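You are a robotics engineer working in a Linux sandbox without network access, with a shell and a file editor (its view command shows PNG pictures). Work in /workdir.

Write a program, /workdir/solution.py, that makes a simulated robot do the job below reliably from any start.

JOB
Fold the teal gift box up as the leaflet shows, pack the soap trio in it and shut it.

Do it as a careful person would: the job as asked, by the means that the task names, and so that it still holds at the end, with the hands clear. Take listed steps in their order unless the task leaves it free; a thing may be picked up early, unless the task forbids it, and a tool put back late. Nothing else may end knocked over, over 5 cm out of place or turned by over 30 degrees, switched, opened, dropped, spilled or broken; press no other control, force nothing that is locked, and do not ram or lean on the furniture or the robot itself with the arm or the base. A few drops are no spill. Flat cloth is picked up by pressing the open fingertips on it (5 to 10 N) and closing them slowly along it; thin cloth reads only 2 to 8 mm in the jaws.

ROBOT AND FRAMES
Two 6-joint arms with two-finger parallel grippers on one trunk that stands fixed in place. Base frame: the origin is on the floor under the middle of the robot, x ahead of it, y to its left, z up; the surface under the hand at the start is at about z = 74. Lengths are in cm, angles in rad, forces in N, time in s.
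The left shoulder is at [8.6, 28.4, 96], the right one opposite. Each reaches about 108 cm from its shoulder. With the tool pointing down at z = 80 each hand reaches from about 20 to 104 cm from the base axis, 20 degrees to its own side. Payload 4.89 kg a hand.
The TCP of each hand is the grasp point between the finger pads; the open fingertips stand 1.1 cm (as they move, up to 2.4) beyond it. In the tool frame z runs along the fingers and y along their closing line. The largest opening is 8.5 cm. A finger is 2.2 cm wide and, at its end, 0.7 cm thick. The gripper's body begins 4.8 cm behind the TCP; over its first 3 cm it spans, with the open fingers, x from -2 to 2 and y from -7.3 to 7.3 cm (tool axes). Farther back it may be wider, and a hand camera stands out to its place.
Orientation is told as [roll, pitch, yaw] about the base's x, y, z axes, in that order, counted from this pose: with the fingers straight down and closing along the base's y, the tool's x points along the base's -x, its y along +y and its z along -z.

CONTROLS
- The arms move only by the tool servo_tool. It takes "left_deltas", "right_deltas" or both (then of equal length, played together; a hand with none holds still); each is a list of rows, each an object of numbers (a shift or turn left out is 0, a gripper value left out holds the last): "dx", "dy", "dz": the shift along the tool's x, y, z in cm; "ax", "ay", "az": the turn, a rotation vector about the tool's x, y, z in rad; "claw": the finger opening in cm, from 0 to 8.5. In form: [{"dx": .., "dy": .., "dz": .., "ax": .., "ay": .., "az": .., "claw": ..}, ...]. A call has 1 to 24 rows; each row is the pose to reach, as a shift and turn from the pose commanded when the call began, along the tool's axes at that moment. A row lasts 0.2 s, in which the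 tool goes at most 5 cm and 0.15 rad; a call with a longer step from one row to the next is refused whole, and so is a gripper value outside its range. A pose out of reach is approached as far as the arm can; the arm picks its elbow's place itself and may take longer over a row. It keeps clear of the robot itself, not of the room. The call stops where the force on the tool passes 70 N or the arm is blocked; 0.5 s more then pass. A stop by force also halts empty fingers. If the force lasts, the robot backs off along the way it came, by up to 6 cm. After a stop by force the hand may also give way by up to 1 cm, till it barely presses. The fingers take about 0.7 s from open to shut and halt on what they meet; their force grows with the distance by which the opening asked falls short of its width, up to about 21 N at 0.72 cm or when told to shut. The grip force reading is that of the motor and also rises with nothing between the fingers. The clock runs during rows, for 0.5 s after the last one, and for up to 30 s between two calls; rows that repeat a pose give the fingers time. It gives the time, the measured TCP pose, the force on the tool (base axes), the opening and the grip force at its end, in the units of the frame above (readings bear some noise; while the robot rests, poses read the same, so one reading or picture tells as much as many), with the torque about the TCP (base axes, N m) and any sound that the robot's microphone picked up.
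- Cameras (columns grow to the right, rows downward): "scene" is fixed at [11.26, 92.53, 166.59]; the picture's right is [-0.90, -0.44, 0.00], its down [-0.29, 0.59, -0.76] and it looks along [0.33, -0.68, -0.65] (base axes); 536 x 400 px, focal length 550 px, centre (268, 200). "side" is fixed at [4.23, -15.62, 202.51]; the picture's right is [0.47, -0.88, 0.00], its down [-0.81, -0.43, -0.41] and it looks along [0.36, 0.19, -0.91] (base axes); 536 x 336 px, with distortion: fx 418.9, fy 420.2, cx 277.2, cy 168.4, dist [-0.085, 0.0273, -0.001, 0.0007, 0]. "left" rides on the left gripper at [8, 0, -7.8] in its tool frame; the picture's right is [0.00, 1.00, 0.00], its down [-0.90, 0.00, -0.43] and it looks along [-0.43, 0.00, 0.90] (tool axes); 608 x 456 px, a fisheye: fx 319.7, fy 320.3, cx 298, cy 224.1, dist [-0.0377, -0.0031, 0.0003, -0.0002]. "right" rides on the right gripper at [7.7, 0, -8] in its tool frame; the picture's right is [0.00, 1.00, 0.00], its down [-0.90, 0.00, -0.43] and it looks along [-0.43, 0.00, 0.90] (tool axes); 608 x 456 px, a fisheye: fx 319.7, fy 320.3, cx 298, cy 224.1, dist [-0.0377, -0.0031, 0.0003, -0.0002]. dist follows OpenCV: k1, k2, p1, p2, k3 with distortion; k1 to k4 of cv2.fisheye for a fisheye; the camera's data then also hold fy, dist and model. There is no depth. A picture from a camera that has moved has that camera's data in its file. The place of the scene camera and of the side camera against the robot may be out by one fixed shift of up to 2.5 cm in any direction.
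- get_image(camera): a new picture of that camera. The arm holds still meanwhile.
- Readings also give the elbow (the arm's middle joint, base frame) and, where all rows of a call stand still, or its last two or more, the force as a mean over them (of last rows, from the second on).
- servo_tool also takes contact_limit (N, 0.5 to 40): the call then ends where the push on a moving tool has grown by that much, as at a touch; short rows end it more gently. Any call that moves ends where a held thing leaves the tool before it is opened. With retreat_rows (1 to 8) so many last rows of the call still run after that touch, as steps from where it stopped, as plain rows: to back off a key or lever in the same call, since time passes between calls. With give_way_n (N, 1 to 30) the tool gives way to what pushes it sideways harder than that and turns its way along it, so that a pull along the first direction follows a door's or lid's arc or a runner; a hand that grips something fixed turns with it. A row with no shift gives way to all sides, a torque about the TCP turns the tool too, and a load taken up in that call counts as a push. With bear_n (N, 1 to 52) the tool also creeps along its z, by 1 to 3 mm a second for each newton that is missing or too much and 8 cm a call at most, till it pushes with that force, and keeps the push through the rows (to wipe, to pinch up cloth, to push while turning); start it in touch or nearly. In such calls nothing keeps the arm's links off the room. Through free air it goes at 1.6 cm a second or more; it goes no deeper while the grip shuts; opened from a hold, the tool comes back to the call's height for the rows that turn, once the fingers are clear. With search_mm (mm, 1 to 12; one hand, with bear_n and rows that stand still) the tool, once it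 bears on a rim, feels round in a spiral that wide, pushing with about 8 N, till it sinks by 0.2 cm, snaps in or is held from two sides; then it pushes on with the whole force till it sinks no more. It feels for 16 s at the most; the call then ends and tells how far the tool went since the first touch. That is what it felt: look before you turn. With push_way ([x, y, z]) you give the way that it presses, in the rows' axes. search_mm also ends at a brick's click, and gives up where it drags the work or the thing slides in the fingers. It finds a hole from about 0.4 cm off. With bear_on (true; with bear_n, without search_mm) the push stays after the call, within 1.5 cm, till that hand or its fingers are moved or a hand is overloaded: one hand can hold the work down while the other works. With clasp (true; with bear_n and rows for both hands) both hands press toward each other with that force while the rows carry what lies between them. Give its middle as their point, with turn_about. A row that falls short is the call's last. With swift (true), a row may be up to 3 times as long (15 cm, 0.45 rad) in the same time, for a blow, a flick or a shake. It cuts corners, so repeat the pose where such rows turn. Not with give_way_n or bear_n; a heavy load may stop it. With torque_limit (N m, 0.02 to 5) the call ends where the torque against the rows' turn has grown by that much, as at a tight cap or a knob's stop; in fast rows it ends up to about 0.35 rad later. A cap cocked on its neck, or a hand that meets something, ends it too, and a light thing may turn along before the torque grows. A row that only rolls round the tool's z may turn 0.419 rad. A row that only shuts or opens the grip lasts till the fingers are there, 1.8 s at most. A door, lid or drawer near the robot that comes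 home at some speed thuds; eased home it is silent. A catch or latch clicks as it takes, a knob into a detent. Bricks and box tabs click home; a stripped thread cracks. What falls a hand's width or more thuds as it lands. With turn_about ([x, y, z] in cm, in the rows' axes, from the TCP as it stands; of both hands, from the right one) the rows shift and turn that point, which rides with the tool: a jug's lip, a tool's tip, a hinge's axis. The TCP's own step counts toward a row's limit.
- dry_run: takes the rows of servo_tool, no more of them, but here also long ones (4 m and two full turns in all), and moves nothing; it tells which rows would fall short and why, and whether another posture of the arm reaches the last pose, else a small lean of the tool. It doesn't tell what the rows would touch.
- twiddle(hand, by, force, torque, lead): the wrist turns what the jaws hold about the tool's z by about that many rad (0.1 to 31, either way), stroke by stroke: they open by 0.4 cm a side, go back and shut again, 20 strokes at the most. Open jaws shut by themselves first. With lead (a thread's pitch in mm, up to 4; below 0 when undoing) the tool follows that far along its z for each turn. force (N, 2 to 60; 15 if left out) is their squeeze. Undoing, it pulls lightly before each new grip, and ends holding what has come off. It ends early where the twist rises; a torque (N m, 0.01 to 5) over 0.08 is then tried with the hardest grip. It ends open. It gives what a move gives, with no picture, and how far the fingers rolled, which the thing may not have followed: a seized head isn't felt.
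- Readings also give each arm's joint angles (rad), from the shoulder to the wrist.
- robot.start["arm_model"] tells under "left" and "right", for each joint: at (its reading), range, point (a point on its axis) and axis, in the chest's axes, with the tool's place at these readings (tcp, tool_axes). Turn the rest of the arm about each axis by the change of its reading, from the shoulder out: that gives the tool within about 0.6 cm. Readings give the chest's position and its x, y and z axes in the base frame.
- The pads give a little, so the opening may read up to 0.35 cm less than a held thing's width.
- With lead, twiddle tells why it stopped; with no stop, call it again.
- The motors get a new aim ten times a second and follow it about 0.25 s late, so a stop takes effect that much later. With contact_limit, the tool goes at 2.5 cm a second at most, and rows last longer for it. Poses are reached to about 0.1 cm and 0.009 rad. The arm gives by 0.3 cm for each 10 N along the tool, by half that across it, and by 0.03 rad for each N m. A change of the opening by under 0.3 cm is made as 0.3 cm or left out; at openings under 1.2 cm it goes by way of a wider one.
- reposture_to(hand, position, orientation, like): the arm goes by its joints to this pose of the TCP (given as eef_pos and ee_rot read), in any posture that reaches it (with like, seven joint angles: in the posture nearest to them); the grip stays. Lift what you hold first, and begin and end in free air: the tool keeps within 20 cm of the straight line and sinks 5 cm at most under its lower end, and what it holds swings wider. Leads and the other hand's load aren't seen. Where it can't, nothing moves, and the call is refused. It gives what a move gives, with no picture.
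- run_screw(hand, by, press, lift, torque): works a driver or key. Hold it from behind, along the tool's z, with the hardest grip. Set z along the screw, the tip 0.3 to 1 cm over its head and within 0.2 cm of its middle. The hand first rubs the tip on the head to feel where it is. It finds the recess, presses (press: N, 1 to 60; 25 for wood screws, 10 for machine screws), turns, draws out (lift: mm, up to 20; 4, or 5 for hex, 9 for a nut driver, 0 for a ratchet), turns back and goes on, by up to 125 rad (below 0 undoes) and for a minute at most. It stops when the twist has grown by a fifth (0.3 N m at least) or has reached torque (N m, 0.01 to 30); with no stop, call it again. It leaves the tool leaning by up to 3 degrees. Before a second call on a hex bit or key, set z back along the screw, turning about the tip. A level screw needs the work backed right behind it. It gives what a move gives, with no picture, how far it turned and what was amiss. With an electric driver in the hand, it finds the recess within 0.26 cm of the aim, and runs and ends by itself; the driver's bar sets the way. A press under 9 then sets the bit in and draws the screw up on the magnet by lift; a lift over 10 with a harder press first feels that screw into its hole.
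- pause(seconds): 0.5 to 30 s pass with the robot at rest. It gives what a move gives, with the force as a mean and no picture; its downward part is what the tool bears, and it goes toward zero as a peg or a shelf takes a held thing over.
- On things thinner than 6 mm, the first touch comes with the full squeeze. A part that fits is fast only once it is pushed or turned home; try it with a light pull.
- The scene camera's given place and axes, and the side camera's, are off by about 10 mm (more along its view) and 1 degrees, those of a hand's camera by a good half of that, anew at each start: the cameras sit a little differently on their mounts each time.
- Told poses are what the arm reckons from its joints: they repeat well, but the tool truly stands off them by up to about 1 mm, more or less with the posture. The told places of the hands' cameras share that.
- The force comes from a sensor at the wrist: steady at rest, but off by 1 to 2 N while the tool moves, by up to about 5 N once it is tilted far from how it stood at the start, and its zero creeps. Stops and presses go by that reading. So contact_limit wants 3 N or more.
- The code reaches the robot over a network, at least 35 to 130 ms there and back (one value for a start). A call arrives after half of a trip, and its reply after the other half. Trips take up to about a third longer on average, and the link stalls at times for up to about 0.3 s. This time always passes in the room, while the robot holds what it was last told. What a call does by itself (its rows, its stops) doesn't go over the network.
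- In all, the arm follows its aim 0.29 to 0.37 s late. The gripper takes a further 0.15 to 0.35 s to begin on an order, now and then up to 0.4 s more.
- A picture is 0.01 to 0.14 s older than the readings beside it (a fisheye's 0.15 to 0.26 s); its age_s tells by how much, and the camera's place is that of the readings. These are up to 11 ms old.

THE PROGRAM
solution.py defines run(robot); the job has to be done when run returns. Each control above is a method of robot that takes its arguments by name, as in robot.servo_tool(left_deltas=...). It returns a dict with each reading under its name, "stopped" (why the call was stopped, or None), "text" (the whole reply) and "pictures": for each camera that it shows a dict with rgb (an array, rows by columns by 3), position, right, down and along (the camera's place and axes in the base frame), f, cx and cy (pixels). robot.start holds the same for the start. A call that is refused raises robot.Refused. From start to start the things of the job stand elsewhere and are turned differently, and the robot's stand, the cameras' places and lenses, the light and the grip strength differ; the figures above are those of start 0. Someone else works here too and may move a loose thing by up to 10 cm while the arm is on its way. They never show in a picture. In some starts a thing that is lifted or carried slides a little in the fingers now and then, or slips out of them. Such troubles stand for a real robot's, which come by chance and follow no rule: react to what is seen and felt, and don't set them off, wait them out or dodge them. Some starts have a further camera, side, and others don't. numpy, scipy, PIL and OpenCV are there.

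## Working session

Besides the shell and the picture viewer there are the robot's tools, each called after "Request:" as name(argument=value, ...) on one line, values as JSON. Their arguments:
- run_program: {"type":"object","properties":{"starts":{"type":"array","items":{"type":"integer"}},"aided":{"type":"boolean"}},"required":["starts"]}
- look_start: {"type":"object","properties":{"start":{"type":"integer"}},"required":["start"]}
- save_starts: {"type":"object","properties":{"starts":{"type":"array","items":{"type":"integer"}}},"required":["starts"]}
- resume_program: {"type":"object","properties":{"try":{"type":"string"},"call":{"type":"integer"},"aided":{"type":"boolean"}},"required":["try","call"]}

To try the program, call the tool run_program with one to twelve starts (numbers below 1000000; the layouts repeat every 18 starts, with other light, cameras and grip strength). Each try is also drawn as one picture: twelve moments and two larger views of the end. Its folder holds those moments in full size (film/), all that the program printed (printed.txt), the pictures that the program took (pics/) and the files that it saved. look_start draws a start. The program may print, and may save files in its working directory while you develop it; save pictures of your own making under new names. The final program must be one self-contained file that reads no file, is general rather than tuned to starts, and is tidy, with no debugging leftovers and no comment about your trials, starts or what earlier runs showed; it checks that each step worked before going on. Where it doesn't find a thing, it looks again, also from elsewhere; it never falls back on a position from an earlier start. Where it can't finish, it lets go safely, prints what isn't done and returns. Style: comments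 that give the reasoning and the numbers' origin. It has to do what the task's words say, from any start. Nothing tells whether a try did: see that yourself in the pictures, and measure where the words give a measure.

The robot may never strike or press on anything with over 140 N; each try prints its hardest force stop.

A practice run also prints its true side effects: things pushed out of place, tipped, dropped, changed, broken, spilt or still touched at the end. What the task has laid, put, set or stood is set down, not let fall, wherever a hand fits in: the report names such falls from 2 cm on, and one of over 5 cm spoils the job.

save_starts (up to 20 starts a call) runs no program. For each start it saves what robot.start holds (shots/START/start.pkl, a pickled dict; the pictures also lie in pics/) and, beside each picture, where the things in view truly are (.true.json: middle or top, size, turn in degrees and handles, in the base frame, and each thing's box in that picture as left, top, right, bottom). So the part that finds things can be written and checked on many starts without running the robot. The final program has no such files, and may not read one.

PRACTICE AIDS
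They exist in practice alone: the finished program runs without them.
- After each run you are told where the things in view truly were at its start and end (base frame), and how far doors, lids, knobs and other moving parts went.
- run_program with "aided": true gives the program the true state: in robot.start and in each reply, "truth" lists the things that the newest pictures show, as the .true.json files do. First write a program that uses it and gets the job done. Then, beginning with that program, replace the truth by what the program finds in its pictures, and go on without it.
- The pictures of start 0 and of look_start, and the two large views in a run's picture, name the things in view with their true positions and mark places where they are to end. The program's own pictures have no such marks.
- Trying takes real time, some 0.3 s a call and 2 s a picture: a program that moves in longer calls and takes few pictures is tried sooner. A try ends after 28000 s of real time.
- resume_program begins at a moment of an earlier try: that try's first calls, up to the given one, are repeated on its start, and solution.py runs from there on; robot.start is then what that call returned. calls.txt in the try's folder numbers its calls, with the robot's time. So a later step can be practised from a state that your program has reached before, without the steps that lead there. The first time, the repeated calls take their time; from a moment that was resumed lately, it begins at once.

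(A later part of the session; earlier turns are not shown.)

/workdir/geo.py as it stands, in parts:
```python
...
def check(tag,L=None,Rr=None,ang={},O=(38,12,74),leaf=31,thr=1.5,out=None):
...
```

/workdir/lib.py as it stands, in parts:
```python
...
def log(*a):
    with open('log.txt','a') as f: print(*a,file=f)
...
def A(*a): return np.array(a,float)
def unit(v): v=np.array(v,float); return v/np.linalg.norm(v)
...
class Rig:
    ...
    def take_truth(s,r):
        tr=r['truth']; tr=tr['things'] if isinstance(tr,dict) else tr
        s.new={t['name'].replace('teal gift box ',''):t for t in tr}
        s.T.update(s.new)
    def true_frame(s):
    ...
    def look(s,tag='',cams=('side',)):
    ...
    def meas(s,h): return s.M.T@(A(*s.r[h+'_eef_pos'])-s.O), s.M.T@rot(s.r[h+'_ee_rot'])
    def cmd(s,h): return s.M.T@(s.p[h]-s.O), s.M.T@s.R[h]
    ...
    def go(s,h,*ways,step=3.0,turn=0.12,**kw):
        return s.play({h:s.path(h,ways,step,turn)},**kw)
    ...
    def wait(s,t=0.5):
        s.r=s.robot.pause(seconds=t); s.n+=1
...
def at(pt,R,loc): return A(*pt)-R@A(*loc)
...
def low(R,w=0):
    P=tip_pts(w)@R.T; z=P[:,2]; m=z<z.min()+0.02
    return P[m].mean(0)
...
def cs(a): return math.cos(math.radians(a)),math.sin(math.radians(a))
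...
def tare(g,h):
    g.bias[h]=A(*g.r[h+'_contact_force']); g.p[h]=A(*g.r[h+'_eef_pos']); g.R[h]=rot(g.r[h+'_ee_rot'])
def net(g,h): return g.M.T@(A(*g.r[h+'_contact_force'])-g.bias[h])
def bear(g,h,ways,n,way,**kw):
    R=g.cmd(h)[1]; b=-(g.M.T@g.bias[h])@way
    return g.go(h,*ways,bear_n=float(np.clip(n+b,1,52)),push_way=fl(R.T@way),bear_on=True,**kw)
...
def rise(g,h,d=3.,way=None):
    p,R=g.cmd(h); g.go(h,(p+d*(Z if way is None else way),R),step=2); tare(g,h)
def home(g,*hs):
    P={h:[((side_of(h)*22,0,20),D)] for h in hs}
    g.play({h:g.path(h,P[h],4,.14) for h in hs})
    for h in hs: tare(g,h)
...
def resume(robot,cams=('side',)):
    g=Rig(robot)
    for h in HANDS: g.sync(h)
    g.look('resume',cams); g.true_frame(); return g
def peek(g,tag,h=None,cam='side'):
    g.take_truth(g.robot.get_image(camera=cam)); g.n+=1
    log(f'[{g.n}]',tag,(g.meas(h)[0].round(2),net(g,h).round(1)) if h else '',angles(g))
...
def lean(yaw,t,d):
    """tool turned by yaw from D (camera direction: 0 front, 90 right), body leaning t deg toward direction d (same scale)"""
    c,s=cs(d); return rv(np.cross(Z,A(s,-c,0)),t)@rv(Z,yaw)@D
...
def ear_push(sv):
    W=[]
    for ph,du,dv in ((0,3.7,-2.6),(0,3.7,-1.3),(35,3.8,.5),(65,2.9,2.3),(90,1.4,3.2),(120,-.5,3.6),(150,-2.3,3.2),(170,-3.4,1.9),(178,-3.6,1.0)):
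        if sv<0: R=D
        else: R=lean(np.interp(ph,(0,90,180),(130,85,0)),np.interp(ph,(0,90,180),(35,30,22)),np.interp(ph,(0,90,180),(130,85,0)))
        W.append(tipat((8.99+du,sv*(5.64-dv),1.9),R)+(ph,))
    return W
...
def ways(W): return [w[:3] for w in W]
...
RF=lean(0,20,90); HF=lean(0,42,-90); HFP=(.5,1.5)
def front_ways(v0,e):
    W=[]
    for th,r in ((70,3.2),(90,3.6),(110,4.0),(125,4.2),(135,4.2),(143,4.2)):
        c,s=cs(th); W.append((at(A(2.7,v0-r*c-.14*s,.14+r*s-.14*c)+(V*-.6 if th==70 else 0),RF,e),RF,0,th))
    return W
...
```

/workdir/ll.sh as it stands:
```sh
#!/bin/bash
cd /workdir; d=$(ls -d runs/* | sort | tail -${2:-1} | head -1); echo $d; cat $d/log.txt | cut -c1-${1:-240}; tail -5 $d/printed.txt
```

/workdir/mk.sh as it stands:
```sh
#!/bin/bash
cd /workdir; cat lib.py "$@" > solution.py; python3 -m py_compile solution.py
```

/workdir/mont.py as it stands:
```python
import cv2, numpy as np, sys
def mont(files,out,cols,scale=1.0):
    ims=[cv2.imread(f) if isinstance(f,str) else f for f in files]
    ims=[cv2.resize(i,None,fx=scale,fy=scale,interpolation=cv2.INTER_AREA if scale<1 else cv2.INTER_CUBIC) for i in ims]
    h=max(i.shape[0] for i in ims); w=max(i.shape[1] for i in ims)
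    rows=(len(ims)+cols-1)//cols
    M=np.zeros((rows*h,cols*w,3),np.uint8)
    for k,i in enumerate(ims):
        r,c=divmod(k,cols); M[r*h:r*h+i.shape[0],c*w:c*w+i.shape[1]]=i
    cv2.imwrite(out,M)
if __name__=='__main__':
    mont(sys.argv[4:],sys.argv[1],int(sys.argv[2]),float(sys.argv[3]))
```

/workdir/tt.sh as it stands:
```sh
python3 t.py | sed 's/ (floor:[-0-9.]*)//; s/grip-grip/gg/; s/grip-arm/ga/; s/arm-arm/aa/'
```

```bash
cd /workdir && ./ll.sh 260; ls runs/026_start1/pics | tail -20
```

```text
runs/026_start1
[1] LOOK resume: ([39.9, 3.8, 74.2], -88.0, 0) B=-0 LBe=0 RBe=0 Lo=0 Lt=0 Li=-0 Ro=0 Rt=-0 lid=0 Lw=0 Rw=0 tuck=57
[8] pinched | r p=[ 0.05 21.89  3.15] e=[ 0.05 -0.    0.05] er=0.003 F=[-0.8 -0.4  1.7] w=0.28  
[10] lift (array([ 0.05,  5.58, 19.61]), array([ -1.2,   1.1, -11.9])) F=1 B=85 lid=6 tuck=1
[12] neutral (array([-0.01, 16.13, 15.64]), array([-0.4, -6. , -6.5])) F=1 B=48 lid=2 tuck=39
[19] side hold (array([ 0.06, 16.17, 15.84]), array([-0.4, -0.9, -1.3])) F=1 B=48 Lo=-2 Lt=1 Li=2 lid=2 tuck=39
[21] 120 (array([ 0.08, -3.43, 17.3 ]), array([-0.5,  2.1, -0.8])) F=1 B=117 Lo=-3 Lt=1 Li=2 lid=5 tuck=-14
[23] 143 (array([ 0.13, -8.8 , 12.66]), array([-1.7,  5.2, -0.5])) F=1 B=137 LBe=-2 Lo=-3 Lt=1 Li=1 lid=10 tuck=-27
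[25] held (array([ 0.13, -8.83, 12.63]), array([-1.9,  4.5, -0.8])) F=1 B=137 LBe=-4 Lo=-3 Lt=1 Li=1 lid=9 tuck=-27
[28] let go (array([ 0.06,  9.87, 25.92]), array([ 0.5, -0.5, -0.5])) F=1 B=74 LBe=-1 RBe=-1 lid=1 tuck=7
[34] LOOK dragged: ([41.7, 3.7, 74.2], -91.0, 0) F=1 B=73 LFe=0 RFe=0 LBe=-1 Lo=-0 Lt=-0 Li=0 Ri=0 lid=1 Lw=0 Rw=0 tuck=6
[38] hold | l p=[-0.23  1.46  2.35] e=[-0.33 -0.11  1.04] er=0.017 F=[-0.9 -6.6 47. ] w=0.0  
 edge at 0.02 z 0.07 0.04 [  0.8 -19.2   9.9]
  a 16 adv 0.40 dz 1.03 C 16.7 T 5.5
  a 32 adv 3.11 dz 1.91 C -0.1 T 0.5
 edge at 0.46 z 0.07 0.05 [  1.8 -21.   12.1]
  a 16 adv 0.32 dz 1.12 C 21.2 T 5.8
  a 32 adv 3.01 dz 2.16 C 0.1 T 0.1
 edge at 0.73 z 0.07 0.05 [  1.1 -22.1  11.8]
  a 16 adv 0.30 dz 1.05 C 24.7 T 6.3
  a 32 adv 2.43 dz 2.31 C 0.1 T 0.3
    e,E=scoop4(g,h,(2.7,-10.93),V,21,5.3,RF)
        ~~~~~~^^^^^^^^^^^^^^^^^^^^^^^^^^^^^^
  File "solution.py", line 367, in scoop4
    raise RuntimeError('scoop')
RuntimeError: scoop
053_side.json
053_side.png
065_side.json
065_side.png
067_side.json
067_side.png
075_side.json
075_side.png
078_side.json
078_side.png
080_side.json
080_side.png
083_side.json
083_side.png
087_side.json
087_side.png
093_side.json
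093_side.png
094_right.json
094_right.png
```

View /workdir/runs/026_start1/film.png

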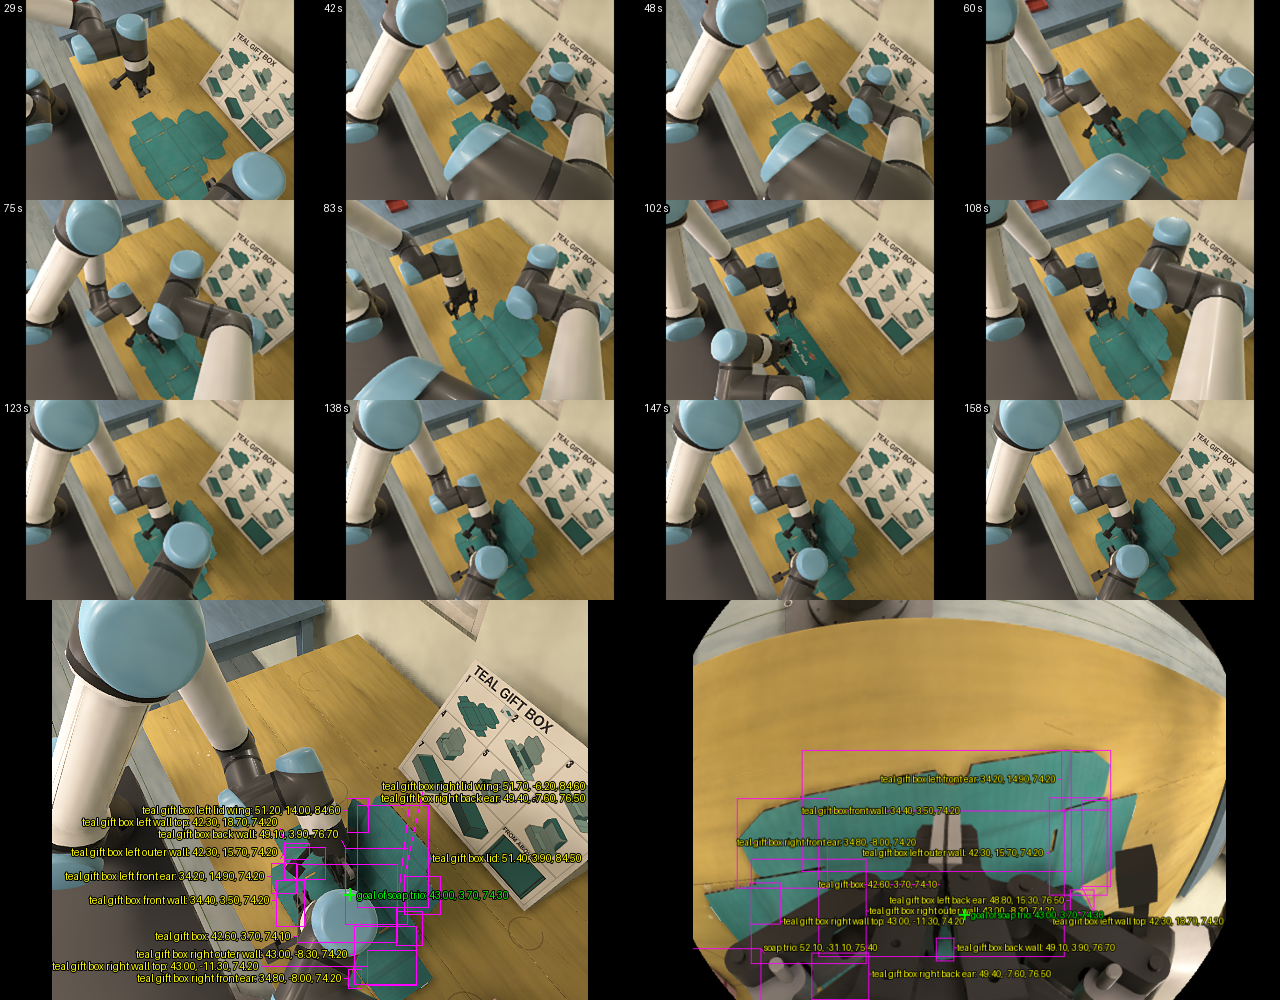

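```bash
cd /workdir && sed -n 85,125p runs/026_start1/calls.txt | cut -c1-150; head -3 runs/026_start1/calls.txt; wc -l runs/026_start1/calls.txt
```

```text
85 135.5 s servo_tool
86 137.3 s servo_tool
87 138.2 s servo_tool
88 140.0 s servo_tool
89 141.6 s servo_tool
90 143.3 s servo_tool
91 145.1 s servo_tool
92 146.9 s servo_tool
93 147.9 s servo_tool
94 149.8 s servo_tool
95 151.4 s servo_tool
96 153.2 s servo_tool
97 154.9 s servo_tool
98 156.7 s servo_tool
99 157.7 s servo_tool
1 0.1 s get_image
2 0.2 s get_image
3 0.3 s get_image
99 runs/026_start1/calls.txt
```

```bash
cd /workdir && cat > e1.py <<'EOF'
def ang(g,k='front wall'):
    g.take_truth(g.robot.get_image(camera='left')); g.n+=1; return g.new[k]['now']
def trial(g,h,tag,R,w,u,N,dz=1.2):
    inw=V; e=R.T@low(R,w); e[0]=1.1*np.sign(R[:,0]@inw)
    g.look('',('left','side')); g.true_frame(); E=A(u,-10.93,0)
    g.go(h,(at(E-inw*.8+3*Z,R,e),R,w),(at(E-inw*.8+.5*Z,R,e),R),(at(E-inw*.8+.5*Z,R,e),R),turn=.14); tare(g,h)
    g.go(h,(at(E-inw*.8-.5*Z,R,e),R),step=.1,contact_limit=3); z=g.meas(h)[0][2]
    p=at(E-inw*.8,R,e); p[2]=z-.3
    g.go(h,(p,R),(p+.7*inw,R),step=.4); p=p+.7*inw
    bear(g,h,[(p,R)]*5,N,inw); p=g.meas(h)[0]; log(tag,' edge at',((p+R@e-E)@inw).round(2),'z',round(z+(R@e)[2],2),(p+R@e)[2].round(2),net(g,h).round(1),ang(g))
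    bear(g,h,[(g.cmd(h)[0]+Z*dz+.1*inw,R)],N,unit(inw-.1*Z),step=.35)
    for k in range(5):
        a=ang(g); q=g.meas(h)[0]-p
        log('   t %.1f dz %.2f adv %.2f ang %.1f h %.2f'%(g.r['clock'],q[2],q@inw,a,q[2]-5.3*math.sin(math.radians(a))),net(g,h).round(1)); g.wait(1)
    g.go(h,(g.cmd(h)[0]-inw+Z,R))
def run(robot):
    g=resume(robot); h='right'
    g.go(h,((10,-13,10),RF,0),step=4,turn=.14)
    trial(g,h,'RF',RF,0,2.7,18)
    trial(g,h,'vert',D,0,2.7,18)
    trial(g,h,'vert2',D,3,0,18)
    trial(g,h,'fwd',lean(0,4,180),3,0,18)
    trial(g,h,'back',lean(0,2,0),3,0,18)
EOF
./mk.sh e1.py
```

```text
(no output)
```

Request:
resume_program(try="026_start1", call=79, aided=true)

```text
start 1: the program ran to its end; ended at 219 s after 97 calls; force stops 0; side effects: soap box is still touched; picture: runs/027_start1/film.png
truly, at the start (base frame, cm): teal gift box middle [39.3, 22.1, 74.1], turned -88.0 degrees; soap trio middle [49.3, -8.7, 75.4], turned -147.0 degrees; teal gift box inside top [39.7, 22.1, 74.3], turned -88.0 degrees; teal gift box right lid wing middle [56.1, 12.5, 74.1], turned to 0.0 degrees (shut 90.0, open 0.0); teal gift box right back ear middle [47.8, 10.9, 74.1], turned to 0.0 degrees (shut 90.0, open 0.0); leaflet middle [81.5, 4.7, 87.3], turned -91.0 degrees; teal gift box left lid wing middle [55.5, 32.7, 74.1], turned to 0.0 degrees (shut 90.0, open 0.0); teal gift box left back ear middle [47.1, 33.8, 74.1], turned to 0.0 degrees (shut 90.0, open 0.0); teal gift box left inner wall middle [38.8, 40.0, 74.1], turned to 0.0 degrees (shut 90.0, open 0.0); teal gift box right inner wall middle [39.8, 4.2, 74.1], turned to 0.0 degrees (shut 90.0, open 0.0); teal gift box right wall top middle [39.7, 7.2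, 74.1], turned to 0.0 degrees (shut 90.0, open 0.0); teal gift box left wall top middle [38.8, 37.1, 74.1], turned to 0.0 degrees (shut 90.0, open 0.0); teal gift box right outer wall middle [39.6, 10.1, 74.1], turned to -0.0 degrees (shut 90.0, open 0.0); teal gift box left outer wall middle [38.9, 34.1, 74.1], turned to -0.0 degrees (shut 90.0, open 0.0); teal gift box lid middle [55.7, 22.6, 74.1], turned to -0.0 degrees (shut 90.0, open 0.0); teal gift box back wall middle [47.6, 22.4, 74.1], turned to -0.0 degrees (shut 90.0, open 0.0)
truly, at the end (base frame, cm): teal gift box middle [42.1, 3.7, 74.1], turned -90.0 degrees; soap trio middle [52.1, -31.1, 75.4], turned -90.0 degrees; teal gift box inside top [42.5, 3.7, 74.3], turned -90.0 degrees; teal gift box back wall middle [48.6, 3.6, 76.7], turned to 72.8 degrees (shut 90.0, open 0.0); teal gift box front wall middle [33.9, 3.7, 74.2], turned to 0.1 degrees (shut 90.0, open 0.0); teal gift box lid middle [50.9, 3.6, 84.5], turned to 0.6 degrees (shut 90.0, open 0.0); teal gift box left outer wall middle [42.2, 15.7, 74.2], turned to 0.2 degrees (shut 90.0, open 0.0); teal gift box left back ear middle [48.6, 15.1, 76.5], turned to -1.0 degrees (shut 90.0, open 0.0); teal gift box right outer wall middle [42.1, -8.3, 74.2], turned to 0.2 degrees (shut 90.0, open 0.0); teal gift box right back ear middle [48.5, -7.8, 76.5], turned to -1.0 degrees (shut 90.0, open 0.0); teal gift box left front ear middle [34.0, 15.2, 74.2], turned to 0.1 degrees (shut 90.0, open 0.0); teal gift box right front ear middle [33.9, -7.8, 74.2], turned to 0.2 degrees (shut 90.0, open 0.0); teal gift box left lid wing middle [51.0, 13.7, 84.6], turned to 0.4 degrees (shut 90.0, open 0.0); teal gift box left wall top middle [42.2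, 18.6, 74.2], turned to -0.0 degrees (shut 90.0, open 0.0); teal gift box right lid wing middle [50.9, -6.5, 84.6], turned to 0.1 degrees (shut 90.0, open 0.0); teal gift box right wall top middle [42.1, -11.3, 74.2], turned to 0.3 degrees (shut 90.0, open 0.0)
truly, parts that move: teal gift box right lid wing turns from 90 (shut) to 0 (open) degrees: 0 at the start, 0 to 0.1 on the way, 0.1 at the end; teal gift box right back ear turns from 90 (shut) to 0 (open) degrees: 0 at the start, -1.1 to 0 on the way, -1 at the end; teal gift box left lid wing turns from 90 (shut) to 0 (open) degrees: 0 at the start, 0 to 0.4 on the way, 0.4 at the end; teal gift box left back ear turns from 90 (shut) to 0 (open) degrees: 0 at the start, -4.2 to 0.1 on the way, -1 at the end; teal gift box left inner wall turns from 90 (shut) to 0 (open) degrees: 0 at the start, 0 to 1.5 on the way, 0 at the end; teal gift box right inner wall turns from 90 (shut) to 0 (open) degrees: 0 at the start, 0 to 0.2 on the way, 0.2 at the end; teal gift box right wall top turns from 90 (shut) to 0 (open) degrees: 0 at the start, -0.2 to 0.3 on the way, 0.3 at the end; teal gift box left wall top turns from 90 (shut) to 0 (open) degrees: 0 at the start, -0.3 to 1 on the way, -0 at the end
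```

```bash
cd /workdir && ./ll.sh 160 | grep -v LOOK
```

```text
runs/027_start1
RF  edge at 0.02 z 0.05 0.06 [  1.8 -16.4  10.1] 1.1
   t 134.9 dz 0.75 adv 0.18 ang 8.8 h -0.06 [  1.7 -15.8  -1.8]
   t 136.8 dz 0.73 adv 0.30 ang 8.7 h -0.07 [  1.8 -18.2  -0.7]
   t 138.5 dz 0.73 adv 0.31 ang 8.7 h -0.07 [  1.8 -17.8  -0.8]
   t 140.2 dz 0.73 adv 0.31 ang 8.7 h -0.07 [  1.9 -17.6  -1. ]
   t 142.1 dz 0.73 adv 0.32 ang 8.7 h -0.07 [  2.1 -17.7  -0.8]
vert  edge at 0.05 z 0.04 0.04 [  0.3 -19.4  11.5] -0.0
   t 154.1 dz 0.74 adv 0.18 ang 7.8 h 0.02 [ -2.5 -15.5  -1.3]
   t 155.8 dz 0.75 adv 0.20 ang 7.7 h 0.04 [  0.3 -18.6  -0.1]
   t 157.5 dz 0.74 adv 0.21 ang 7.7 h 0.03 [  0.5 -18.2  -0.2]
   t 159.2 dz 0.74 adv 0.22 ang 7.7 h 0.03 [  0.6 -17.9  -0.4]
   t 160.9 dz 0.74 adv 0.22 ang 7.7 h 0.03 [  0.5 -17.9  -0.3]
vert2  edge at 0.03 z 0.01 -0.02 [  0.  -19.1   9.8] -0.0
   t 172.7 dz 0.80 adv 0.07 ang 8.3 h 0.03 [ -3.9 -16.8  -1.1]
   t 174.6 dz 0.80 adv 0.08 ang 8.3 h 0.03 [ -2.8 -16.2  -0.9]
   t 176.3 dz 0.81 adv 0.10 ang 8.4 h 0.04 [ -2.1 -19.9  -0.8]
   t 178.0 dz 0.82 adv 0.09 ang 8.5 h 0.04 [ -2.9 -16.6  -0.8]
   t 179.7 dz 0.82 adv 0.10 ang 8.5 h 0.04 [ -2.5 -16.7  -1. ]
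fwd  edge at 0.03 z 0.01 0.01 [  1.2 -18.1  10. ] -0.0
   t 191.2 dz 0.81 adv 0.08 ang 8.6 h 0.02 [ -3.  -16.8  -0.7]
   t 192.9 dz 0.81 adv 0.09 ang 8.7 h 0.01 [ -2.6 -16.7  -0.8]
   t 194.6 dz 0.82 adv 0.09 ang 8.7 h 0.02 [ -2.3 -16.6  -0.7]
   t 196.2 dz 0.82 adv 0.10 ang 8.7 h 0.02 [ -2.2 -16.5  -0.8]
   t 198.1 dz 0.82 adv 0.10 ang 8.7 h 0.02 [ -2.1 -16.6  -0.9]
back  edge at 0.01 z 0.07 0.04 [  0.4 -16.4  10.2] -0.0
   t 209.7 dz 0.83 adv 0.08 ang 8.7 h 0.03 [ -0.6 -16.7  -1.7]
   t 211.4 dz 0.84 adv 0.09 ang 8.7 h 0.04 [ -0.5 -18.7  -1.1]
   t 213.2 dz 0.84 adv 0.10 ang 8.7 h 0.04 [ -0.4 -18.6  -1.1]
   t 214.9 dz 0.84 adv 0.10 ang 8.7 h 0.04 [ -0.5 -18.4  -1.1]
   t 216.6 dz 0.84 adv 0.10 ang 8.7 h 0.04 [ -0.6 -18.3  -1.2]
```

```bash
cd /workdir && cat > e1.py <<'EOF'
def ang(g,k='front wall'):
    g.take_truth(g.robot.get_image(camera='left')); g.n+=1; return g.new[k]['now']
def trial(g,h,tag,R,w,u,N,L=5.3):
    inw=V; e=R.T@low(R,w); e[0]=1.1*np.sign(R[:,0]@inw)
    g.look('',('left','side')); g.true_frame(); E=A(u,-10.93,0)
    g.go(h,(at(E-inw*.8+3*Z,R,e),R,w),(at(E-inw*.8+.5*Z,R,e),R),(at(E-inw*.8+.5*Z,R,e),R),turn=.14); tare(g,h)
    g.go(h,(at(E-inw*.8-.5*Z,R,e),R),step=.1,contact_limit=3); z=g.meas(h)[0][2]
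    p=at(E-inw*.8,R,e); p[2]=z-.3
    g.go(h,(p,R),(p+.7*inw,R),step=.4); p=p+.7*inw
    bear(g,h,[(p,R)]*5,N,inw); p=g.meas(h)[0]; log(tag,' edge at',((p+R@e-E)@inw).round(2),'z',round(z+(R@e)[2],2),(p+R@e)[2].round(2),net(g,h).round(1),ang(g))
    p0=g.cmd(h)[0]; p0[2]=p[2]; log(p0-p)
    def P(a):
        c,s=cs(a); return (p0+L*(inw*(1-c)+Z*s)+inw*.004*a,R)
    for a in range(4,45,4):
        g.go(h,P(a),step=.4)
        b=ang(g); q=g.meas(h)[0]-p
        log('   a %d dz %.2f adv %.2f ang %.1f h %.2f'%(a,q[2],q@inw,b,q[2]-5.3*math.sin(math.radians(b))),net(g,h).round(1),g.new['teal gift box']['centre'])
    g.go(h,(g.cmd(h)[0]-inw*3+Z,R)); log(ang(g))
def run(robot):
    g=resume(robot); h='right'
    g.go(h,((10,-13,10),RF,0),step=4,turn=.14)
    trial(g,h,'RF',RF,0,2.7,18)
EOF
./mk.sh e1.py
```

```text
(no output)
```

Request:
resume_program(try="026_start1", call=79, aided=true)

```text
start 1: the program ran to its end; ended at 147 s after 33 calls; force stops 0; side effects: soap box is still touched; picture: runs/028_start1/film.png
truly, at the start (base frame, cm): teal gift box middle [39.3, 22.1, 74.1], turned -88.0 degrees; soap trio middle [49.3, -8.7, 75.4], turned -147.0 degrees; teal gift box inside top [39.7, 22.1, 74.3], turned -88.0 degrees; teal gift box right lid wing middle [56.1, 12.5, 74.1], turned to 0.0 degrees (shut 90.0, open 0.0); teal gift box right back ear middle [47.8, 10.9, 74.1], turned to 0.0 degrees (shut 90.0, open 0.0); leaflet middle [81.5, 4.7, 87.3], turned -91.0 degrees; teal gift box left lid wing middle [55.5, 32.7, 74.1], turned to 0.0 degrees (shut 90.0, open 0.0); teal gift box left back ear middle [47.1, 33.8, 74.1], turned to 0.0 degrees (shut 90.0, open 0.0); teal gift box left inner wall middle [38.8, 40.0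, 74.1], turned to 0.0 degrees (shut 90.0, open 0.0); teal gift box right inner wall middle [39.8, 4.2, 74.1], turned to 0.0 degrees (shut 90.0, open 0.0); teal gift box right wall top middle [39.7, 7.2, 74.1], turned to 0.0 degrees (shut 90.0, open 0.0); teal gift box left wall top middle [38.8, 37.1, 74.1], turned to 0.0 degrees (shut 90.0, open 0.0); teal gift box right outer wall middle [39.6, 10.1, 74.1], turned to -0.0 degrees (shut 90.0, open 0.0); teal gift box left outer wall middle [38.9, 34.1, 74.1], turned to -0.0 degrees (shut 90.0, open 0.0); teal gift box lid middle [55.7, 22.6, 74.1], turned to -0.0 degrees (shut 90.0, open 0.0); teal gift box back wall middle [47.6, 22.4, 74.1], turned to -0.0 degrees (shut 90.0, open 0.0)
truly, at the end (base frame, cm): teal gift box middle [41.9, 3.7, 74.1], turned -91.0 degrees; soap trio middle [52.1, -31.1, 75.4], turned -90.0 degrees; teal gift box inside top [42.3, 3.7, 74.3], turned -91.0 degrees; teal gift box back wall middle [48.3, 3.6, 76.7], turned to 72.7 degrees (shut 90.0, open 0.0); teal gift box front wall middle [33.7, 3.8, 75.0], turned to 19.2 degrees (shut 90.0, open 0.0); teal gift box lid middle [50.7, 3.6, 84.5], turned to 0.6 degrees (shut 90.0, open 0.0); teal gift box right front ear middle [33.7, -7.7, 75.0], turned to 0.2 degrees (shut 90.0, open 0.0); teal gift box left outer wall middle [42.0, 15.7, 74.2], turned to 0.1 degrees (shut 90.0, open 0.0); teal gift box left back ear middle [48.5, 15.1, 76.5], turned to -1.1 degrees (shut 90.0, open 0.0); teal gift box right outer wall middle [41.7, -8.3, 74.2], turned to 0.2 degrees (shut 90.0, open 0.0); teal gift box right back ear middle [48.2, -7.9, 76.5], turned to -1.1 degrees (shut 90.0, open 0.0); teal gift box left front ear middle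 [34.0, 15.3, 75.0], turned to 0.1 degrees (shut 90.0, open 0.0); teal gift box left lid wing middle [50.8, 13.7, 84.6], turned to 0.4 degrees (shut 90.0, open 0.0); teal gift box left wall top middle [42.1, 18.7, 74.2], turned to -0.0 degrees (shut 90.0, open 0.0); teal gift box right lid wing middle [50.6, -6.6, 84.6], turned to 0.1 degrees (shut 90.0, open 0.0); teal gift box right wall top middle [41.7, -11.3, 74.2], turned to 0.3 degrees (shut 90.0, open 0.0)
truly, parts that move: teal gift box right lid wing turns from 90 (shut) to 0 (open) degrees: 0 at the start, 0 to 0.1 on the way, 0.1 at the end; teal gift box right back ear turns from 90 (shut) to 0 (open) degrees: 0 at the start, -1.1 to 0 on the way, -1.1 at the end; teal gift box left lid wing turns from 90 (shut) to 0 (open) degrees: 0 at the start, 0 to 0.4 on the way, 0.4 at the end; teal gift box left back ear turns from 90 (shut) to 0 (open) degrees: 0 at the start, -1.1 to 0 on the way, -1.1 at the end; teal gift box left inner wall turns from 90 (shut) to 0 (open) degrees: 0 at the start, 0 to 0 on the way, 0 at the end; teal gift box right inner wall turns from 90 (shut) to 0 (open) degrees: 0 at the start, 0 to 0 on the way, 0 at the end; teal gift box right wall top turns from 90 (shut) to 0 (open) degrees: 0 at the start, 0 to 0.3 on the way, 0.3 at the end; teal gift box left wall top turns from 90 (shut) to 0 (open) degrees: 0 at the start, 0 to 0 on the way, -0 at the end
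```

```bash
cd /workdir && ./ll.sh 160 | grep -v LOOK
```

```text
runs/028_start1
RF  edge at 0.02 z 0.05 0.03 [  1.5 -16.9   9.9] 1.1
[-0.0725916   0.25141801  0.        ]
   a 4 dz 0.24 adv 0.14 ang 3.0 h -0.04 [  0.7 -12.5  -1.2] [41.8, 3.7, 74.1]
   a 8 dz 0.60 adv 0.17 ang 7.2 h -0.06 [  1.7 -12.8  -1.5] [41.8, 3.7, 74.1]
   a 12 dz 0.92 adv 0.23 ang 10.3 h -0.03 [ -0.6 -13.7  -1.8] [41.8, 3.7, 74.1]
   a 16 dz 1.28 adv 0.30 ang 14.5 h -0.05 [ -0.4 -12.5  -2.7] [41.8, 3.7, 74.1]
   a 20 dz 1.71 adv 0.43 ang 19.2 h -0.03 [ -0.7 -13.8  -1.4] [41.8, 3.7, 74.1]
   a 24 dz 2.02 adv 0.55 ang 23.2 h -0.07 [  1.1 -15.1  -0.2] [41.9, 3.7, 74.1]
   a 28 dz 2.42 adv 0.73 ang 27.3 h -0.01 [  1.1 -13.9   0.8] [41.9, 3.7, 74.1]
   a 32 dz 2.84 adv 0.96 ang 32.7 h -0.02 [  1.4 -14.9   2.9] [41.9, 3.7, 74.1]
   a 36 dz 3.17 adv 1.20 ang 37.0 h -0.02 [  0.5 -14.1   3.5] [41.9, 3.7, 74.1]
   a 40 dz 3.52 adv 1.49 ang 42.2 h -0.04 [  2.  -13.2   4.8] [41.9, 3.7, 74.1]
   a 44 dz 3.84 adv 1.76 ang 46.7 h -0.02 [  0.1 -12.8   5.9] [41.9, 3.7, 74.1]
19.2
```

```bash
cd /workdir && cat >> lib.py <<'EOF'
def scoop5(g,h,edge,inw,N,L,R,w=0,top=44):
    """R: tool with a vertical side face toward inw"""
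    e=R.T@low(R,w); e[0]=1.1*np.sign(R[:,0]@inw); E=A(edge[0],edge[1],0)
    g.go(h,(at(E-inw*.8+6*Z,R,e),R,w),(at(E-inw*.8+.5*Z,R,e),R),(at(E-inw*.8+.5*Z,R,e),R),turn=.14); tare(g,h)
    g.go(h,(at(E-inw*.8-.5*Z,R,e),R),step=.1,contact_limit=3); z=g.meas(h)[0][2]
    p=at(E-inw*.8,R,e); p[2]=z-.3
    g.go(h,(p,R),(p+.7*inw,R),step=.4); p=p+.7*inw
    bear(g,h,[(p,R)]*5,N,inw); p=g.meas(h)[0]; log(' edge at',((p+R@e-E)@inw).round(2),'z',round(z+(R@e)[2],2),(p+R@e)[2].round(2),net(g,h).round(1))
    p0=p+inw*.015*N
    g.go(h,*[(p0+L*(inw*(1-cs(a)[0])+Z*cs(a)[1])+inw*.004*a,R) for a in range(4,top+1,4)],step=.5)
    log('  scooped',(g.meas(h)[0]-p).round(2),net(g,h).round(1))
    return e,p+R@e
def do_front(g):
    h='right'
    g.go(h,((10,-13,10),RF,0),step=4,turn=.14)
    e,E=scoop5(g,h,(2.7,-10.93),V,20,5.3,RF)
    W=ways(front_ways(E[1]+5.3,e))
    g.go(h,*W[:3],step=.7); peek(g,'front',h)
    g.go(h,*W[3:],step=.7); peek(g,'front',h); g.wait(5); peek(g,'held',h)
    g.go(h,*W[::-1][1:],step=1.5); g.go(h,((4,-12,7),),((14,-12,12),)); peek(g,'front rest',h)
EOF
cat > e1.py <<'EOF'
def run(robot):
    g=resume(robot)
    do_front(g)
    rise(g,'left',4); g.go('left',((-12,-1,14),)); home(g,'left','right'); g.look('end',('side','left','right'))
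EOF
./mk.sh e1.py
cat > t.py <<'EOF'
from geo import *
def hp(uv,R,w=0): return (A(*uv,.28)-low(R,w),R,w)
SH=hp((-17.9,0),lean(-90,20,-90),6)
for sv in (-1,1):
  for p,R,w,ph in ear_push(sv):
    check(f'ear {sv} {ph}',L=SH,Rr=(p,R,w),ang={'F':72,'B':73,('RFe' if sv<0 else 'RBe'):ph},O=(42,4,74),leaf=30)
EOF
./tt.sh
```

```text
ear -1 0: l[ (Li:0.0)] r[ F:0.9 RFe:1.1 (RFe:-0.1)] gg 21.1 ga 24.4 aa 26.9
ear -1 0: l[ (Li:0.0)] r[ F:0.9 RFe:1.1 (RFe:-0.8)] gg 20.9 ga 24.1 aa 26.9
ear -1 35: l[ (Li:0.0)] r[ F:1.1 RFe:0.7 (RFe:-0.7)] gg 20.9 ga 24.0 aa 27.0
ear -1 65: l[ (Li:0.0)] r[ RFe:0.5 (RFe:-0.4)] gg 19.9 ga 23.0 aa 26.1
ear -1 90: l[ (Li:0.0)] r[ RFe:0.5 (RFe:-0.0)] gg 18.4 ga 21.5 aa 24.6
ear -1 120: l[ (Li:0.0)] r[ RFe:0.9 (RFe:-0.0)] gg 16.5 ga 19.7 aa 22.6
ear -1 150: l[ (Li:0.0)] r[] gg 14.7 ga 17.9 aa 20.9
ear -1 170: l[ (Li:0.0)] r[] gg 13.6 ga 16.9 aa 19.8
ear -1 178: l[ (Li:0.0)] r[ F:1.3 RFe:1.5 (RFe:0.2)] gg 13.4 ga 16.8 aa 19.6
ear 1 0: l[ (Li:0.0)] r[ (RBe:0.2) Rw:-0.0 (Rw:-0.0)] gg 27.7 ga 31.4 aa 35.7
ear 1 0: l[ (Li:0.0)] r[ (RBe:-0.7) Rw:-0.5 (Rw:-0.5)] gg 27.3 ga 31.1 aa 35.3
ear 1 35: l[ (Li:0.0)] r[ (RBe:-0.1) Rw:1.1] gg 27.4 ga 31.1 aa 35.3
ear 1 65: l[ (Li:0.0)] r[ (RBe:0.2) Rw:0.8] gg 26.6 ga 30.2 aa 34.0
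ear 1 90: l[ (Li:0.0)] r[ (RBe:0.3) Rw:0.7] gg 24.7 ga 28.0 aa 32.1
ear 1 120: l[ (Li:0.0)] r[] gg 21.2 ga 24.5 aa 28.4
ear 1 150: l[ (Li:0.0)] r[] gg 16.6 ga 20.4 aa 23.9
ear 1 170: l[ (Li:0.0)] r[] gg 14.1 ga 17.5 aa 20.7
ear 1 178: l[ (Li:0.0)] r[] gg 13.5 ga 16.6 aa 19.6
```

Request:
resume_program(try="026_start1", call=79, aided=true)

```text
start 1: the program ran to its end; ended at 158 s after 22 calls; force stops 0; side effects: none; picture: runs/029_start1/film.png
truly, at the start (base frame, cm): teal gift box middle [39.3, 22.1, 74.1], turned -88.0 degrees; soap trio middle [49.3, -8.7, 75.4], turned -147.0 degrees; teal gift box inside top [39.7, 22.1, 74.3], turned -88.0 degrees; teal gift box right lid wing middle [56.1, 12.5, 74.1], turned to 0.0 degrees (shut 90.0, open 0.0); teal gift box right back ear middle [47.8, 10.9, 74.1], turned to 0.0 degrees (shut 90.0, open 0.0); leaflet middle [81.5, 4.7, 87.3], turned -91.0 degrees; teal gift box left lid wing middle [55.5, 32.7, 74.1], turned to 0.0 degrees (shut 90.0, open 0.0); teal gift box left back ear middle [47.1, 33.8, 74.1], turned to 0.0 degrees (shut 90.0, open 0.0); teal gift box left inner wall middle [38.8, 40.0, 74.1], turned to 0.0 degrees (shut 90.0, open 0.0); teal gift box right inner wall middle [39.8, 4.2, 74.1], turned to 0.0 degrees (shut 90.0, open 0.0); teal gift box right wall top middle [39.7, 7.2, 74.1], turned to 0.0 degrees (shut 90.0, open 0.0); teal gift box left wall top middle [38.8, 37.1, 74.1], turned to 0.0 degrees (shut 90.0, open 0.0); teal gift box right outer wall middle [39.6, 10.1, 74.1], turned to -0.0 degrees (shut 90.0, open 0.0); teal gift box left outer wall middle [38.9, 34.1, 74.1], turned to -0.0 degrees (shut 90.0, open 0.0); teal gift box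 lid middle [55.7, 22.6, 74.1], turned to -0.0 degrees (shut 90.0, open 0.0); teal gift box back wall middle [47.6, 22.4, 74.1], turned to -0.0 degrees (shut 90.0, open 0.0)
truly, at the end (base frame, cm): teal gift box middle [41.9, 3.7, 74.1], turned -91.0 degrees; soap trio middle [52.1, -31.1, 75.4], turned -90.0 degrees; teal gift box inside top [42.3, 3.7, 74.3], turned -91.0 degrees; teal gift box left lid wing middle [50.8, 13.7, 84.6], turned to 0.4 degrees (shut 90.0, open 0.0); teal gift box right lid wing middle [50.6, -6.5, 84.6], turned to 0.1 degrees (shut 90.0, open 0.0); teal gift box right inner wall middle [41.7, -14.2, 74.2], turned to 0.2 degrees (shut 90.0, open 0.0); teal gift box left inner wall middle [42.1, 21.6, 74.2], turned to 0.0 degrees (shut 90.0, open 0.0); teal gift box right wall top middle [41.7, -11.3, 74.2], turned to 0.3 degrees (shut 90.0, open 0.0); teal gift box left wall top middle [42.0, 18.7, 74.2], turned to -0.0 degrees (shut 90.0, open 0.0); teal gift box right front ear middle [35.7, -7.7, 76.6], turned to -0.9 degrees (shut 90.0, open 0.0); teal gift box left front ear middle [36.0, 15.2, 76.6], turned to -0.9 degrees (shut 90.0, open 0.0); teal gift box left back ear middle [48.4, 15.1, 76.5], turned to -1.1 degrees (shut 90.0, open 0.0); teal gift box right back ear middle [48.2, -7.8, 76.5], turned to -1.1 degrees (shut 90.0, open 0.0); teal gift box right outer wall middle [41.8, -8.3, 74.2], turned to 0.0 degrees (shut 90.0, open 0.0); teal gift box left outer wall middle [42.0, 15.7, 74.2], turned to 0.0 degrees (shut 90.0, open 0.0); teal gift box tuck flap middle [52.6, 3.6, 92.0], turned to 6.4 degrees (shut 90.0, open 0.0)
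truly, parts that move: teal gift box right lid wing turns from 90 (shut) to 0 (open) degrees: 0 at the start, 0 to 0.1 on the way, 0.1 at the end; teal gift box right back ear turns from 90 (shut) to 0 (open) degrees: 0 at the start, -1.1 to 0 on the way, -1.1 at the end; teal gift box left lid wing turns from 90 (shut) to 0 (open) degrees: 0 at the start, 0 to 0.4 on the way, 0.4 at the end; teal gift box left back ear turns from 90 (shut) to 0 (open) degrees: 0 at the start, -1.1 to 0 on the way, -1.1 at the end; teal gift box left inner wall turns from 90 (shut) to 0 (open) degrees: 0 at the start, 0 to 0 on the way, 0 at the end; teal gift box right inner wall turns from 90 (shut) to 0 (open) degrees: 0 at the start, 0 to 0.2 on the way, 0.2 at the end; teal gift box right wall top turns from 90 (shut) to 0 (open) degrees: 0 at the start, 0 to 0.3 on the way, 0.3 at the end; teal gift box left wall top turns from 90 (shut) to 0 (open) degrees: 0 at the start, 0 to 0 on the way, -0 at the end
```

```bash
cd /workdir && ./ll.sh 200; tail -1 runs/029*/calls.txt
```

```text
runs/029_start1
[1] LOOK resume: ([41.7, 3.7, 74.1], -91.0, 0) F=1 B=73 LFe=0 RFe=0 LBe=-1 RBe=-1 Lo=0 Lt=-0 Ro=0 Rt=0 lid=1 Lw=0 Rw=0
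 edge at 0.03 z 0.03 0.04 [  0.3 -19.4  10.1]
  scooped [0.03 1.95 3.93] [  2.2 -14.6   8. ]
[9] front (array([ 3.18, -5.23,  6.13]), array([ 0.3, -5.5, -1.3])) F=111 B=73 LBe=-1 RBe=-1 lid=1
[11] front (array([ 3.14, -3.39,  5.23]), array([ -0.6, -11.1,   4.6])) F=140 B=73 LFe=-11 RFe=-11 LBe=-1 RBe=-1 lid=1
[13] held (array([ 3.14, -3.3 ,  5.15]), array([-0.7, -9.4,  2.8])) F=141 B=73 LFe=-14 RFe=-14 LBe=-1 RBe=-1 lid=1
[16] front rest (array([ 14.08, -11.59,  12.  ]), array([-0.5,  0.3, -0.7])) F=82 B=73 LFe=-1 RFe=-1 LBe=-1 RBe=-1 lid=1
[22] LOOK end: ([41.9, 3.7, 74.1], -91.0, 0) LFe=-1 RFe=-1 LBe=-1 RBe=-1 Lo=0 Lt=-0 Li=0 Ro=0 Rt=0 Ri=0 Lw=0 Rw=0 tuck=6
101 157.7 s get_image
```

```bash
cd /workdir && ls runs/029*/pics/*.png | tail -3; python3 mont.py v/a.png 3 0.9 $(ls runs/029*/pics/*.png | tail -3); python3 - <<'EOF'
import cv2,glob
from mont import mont
im=cv2.imread('start0/pics/000_scene.png'); print(im.shape)
EOF
ls v | head -50
```

```text
runs/029_start1/pics/126_side.png
runs/029_start1/pics/127_left.png
runs/029_start1/pics/128_right.png
(400, 536, 3)
a.png
b.png
```

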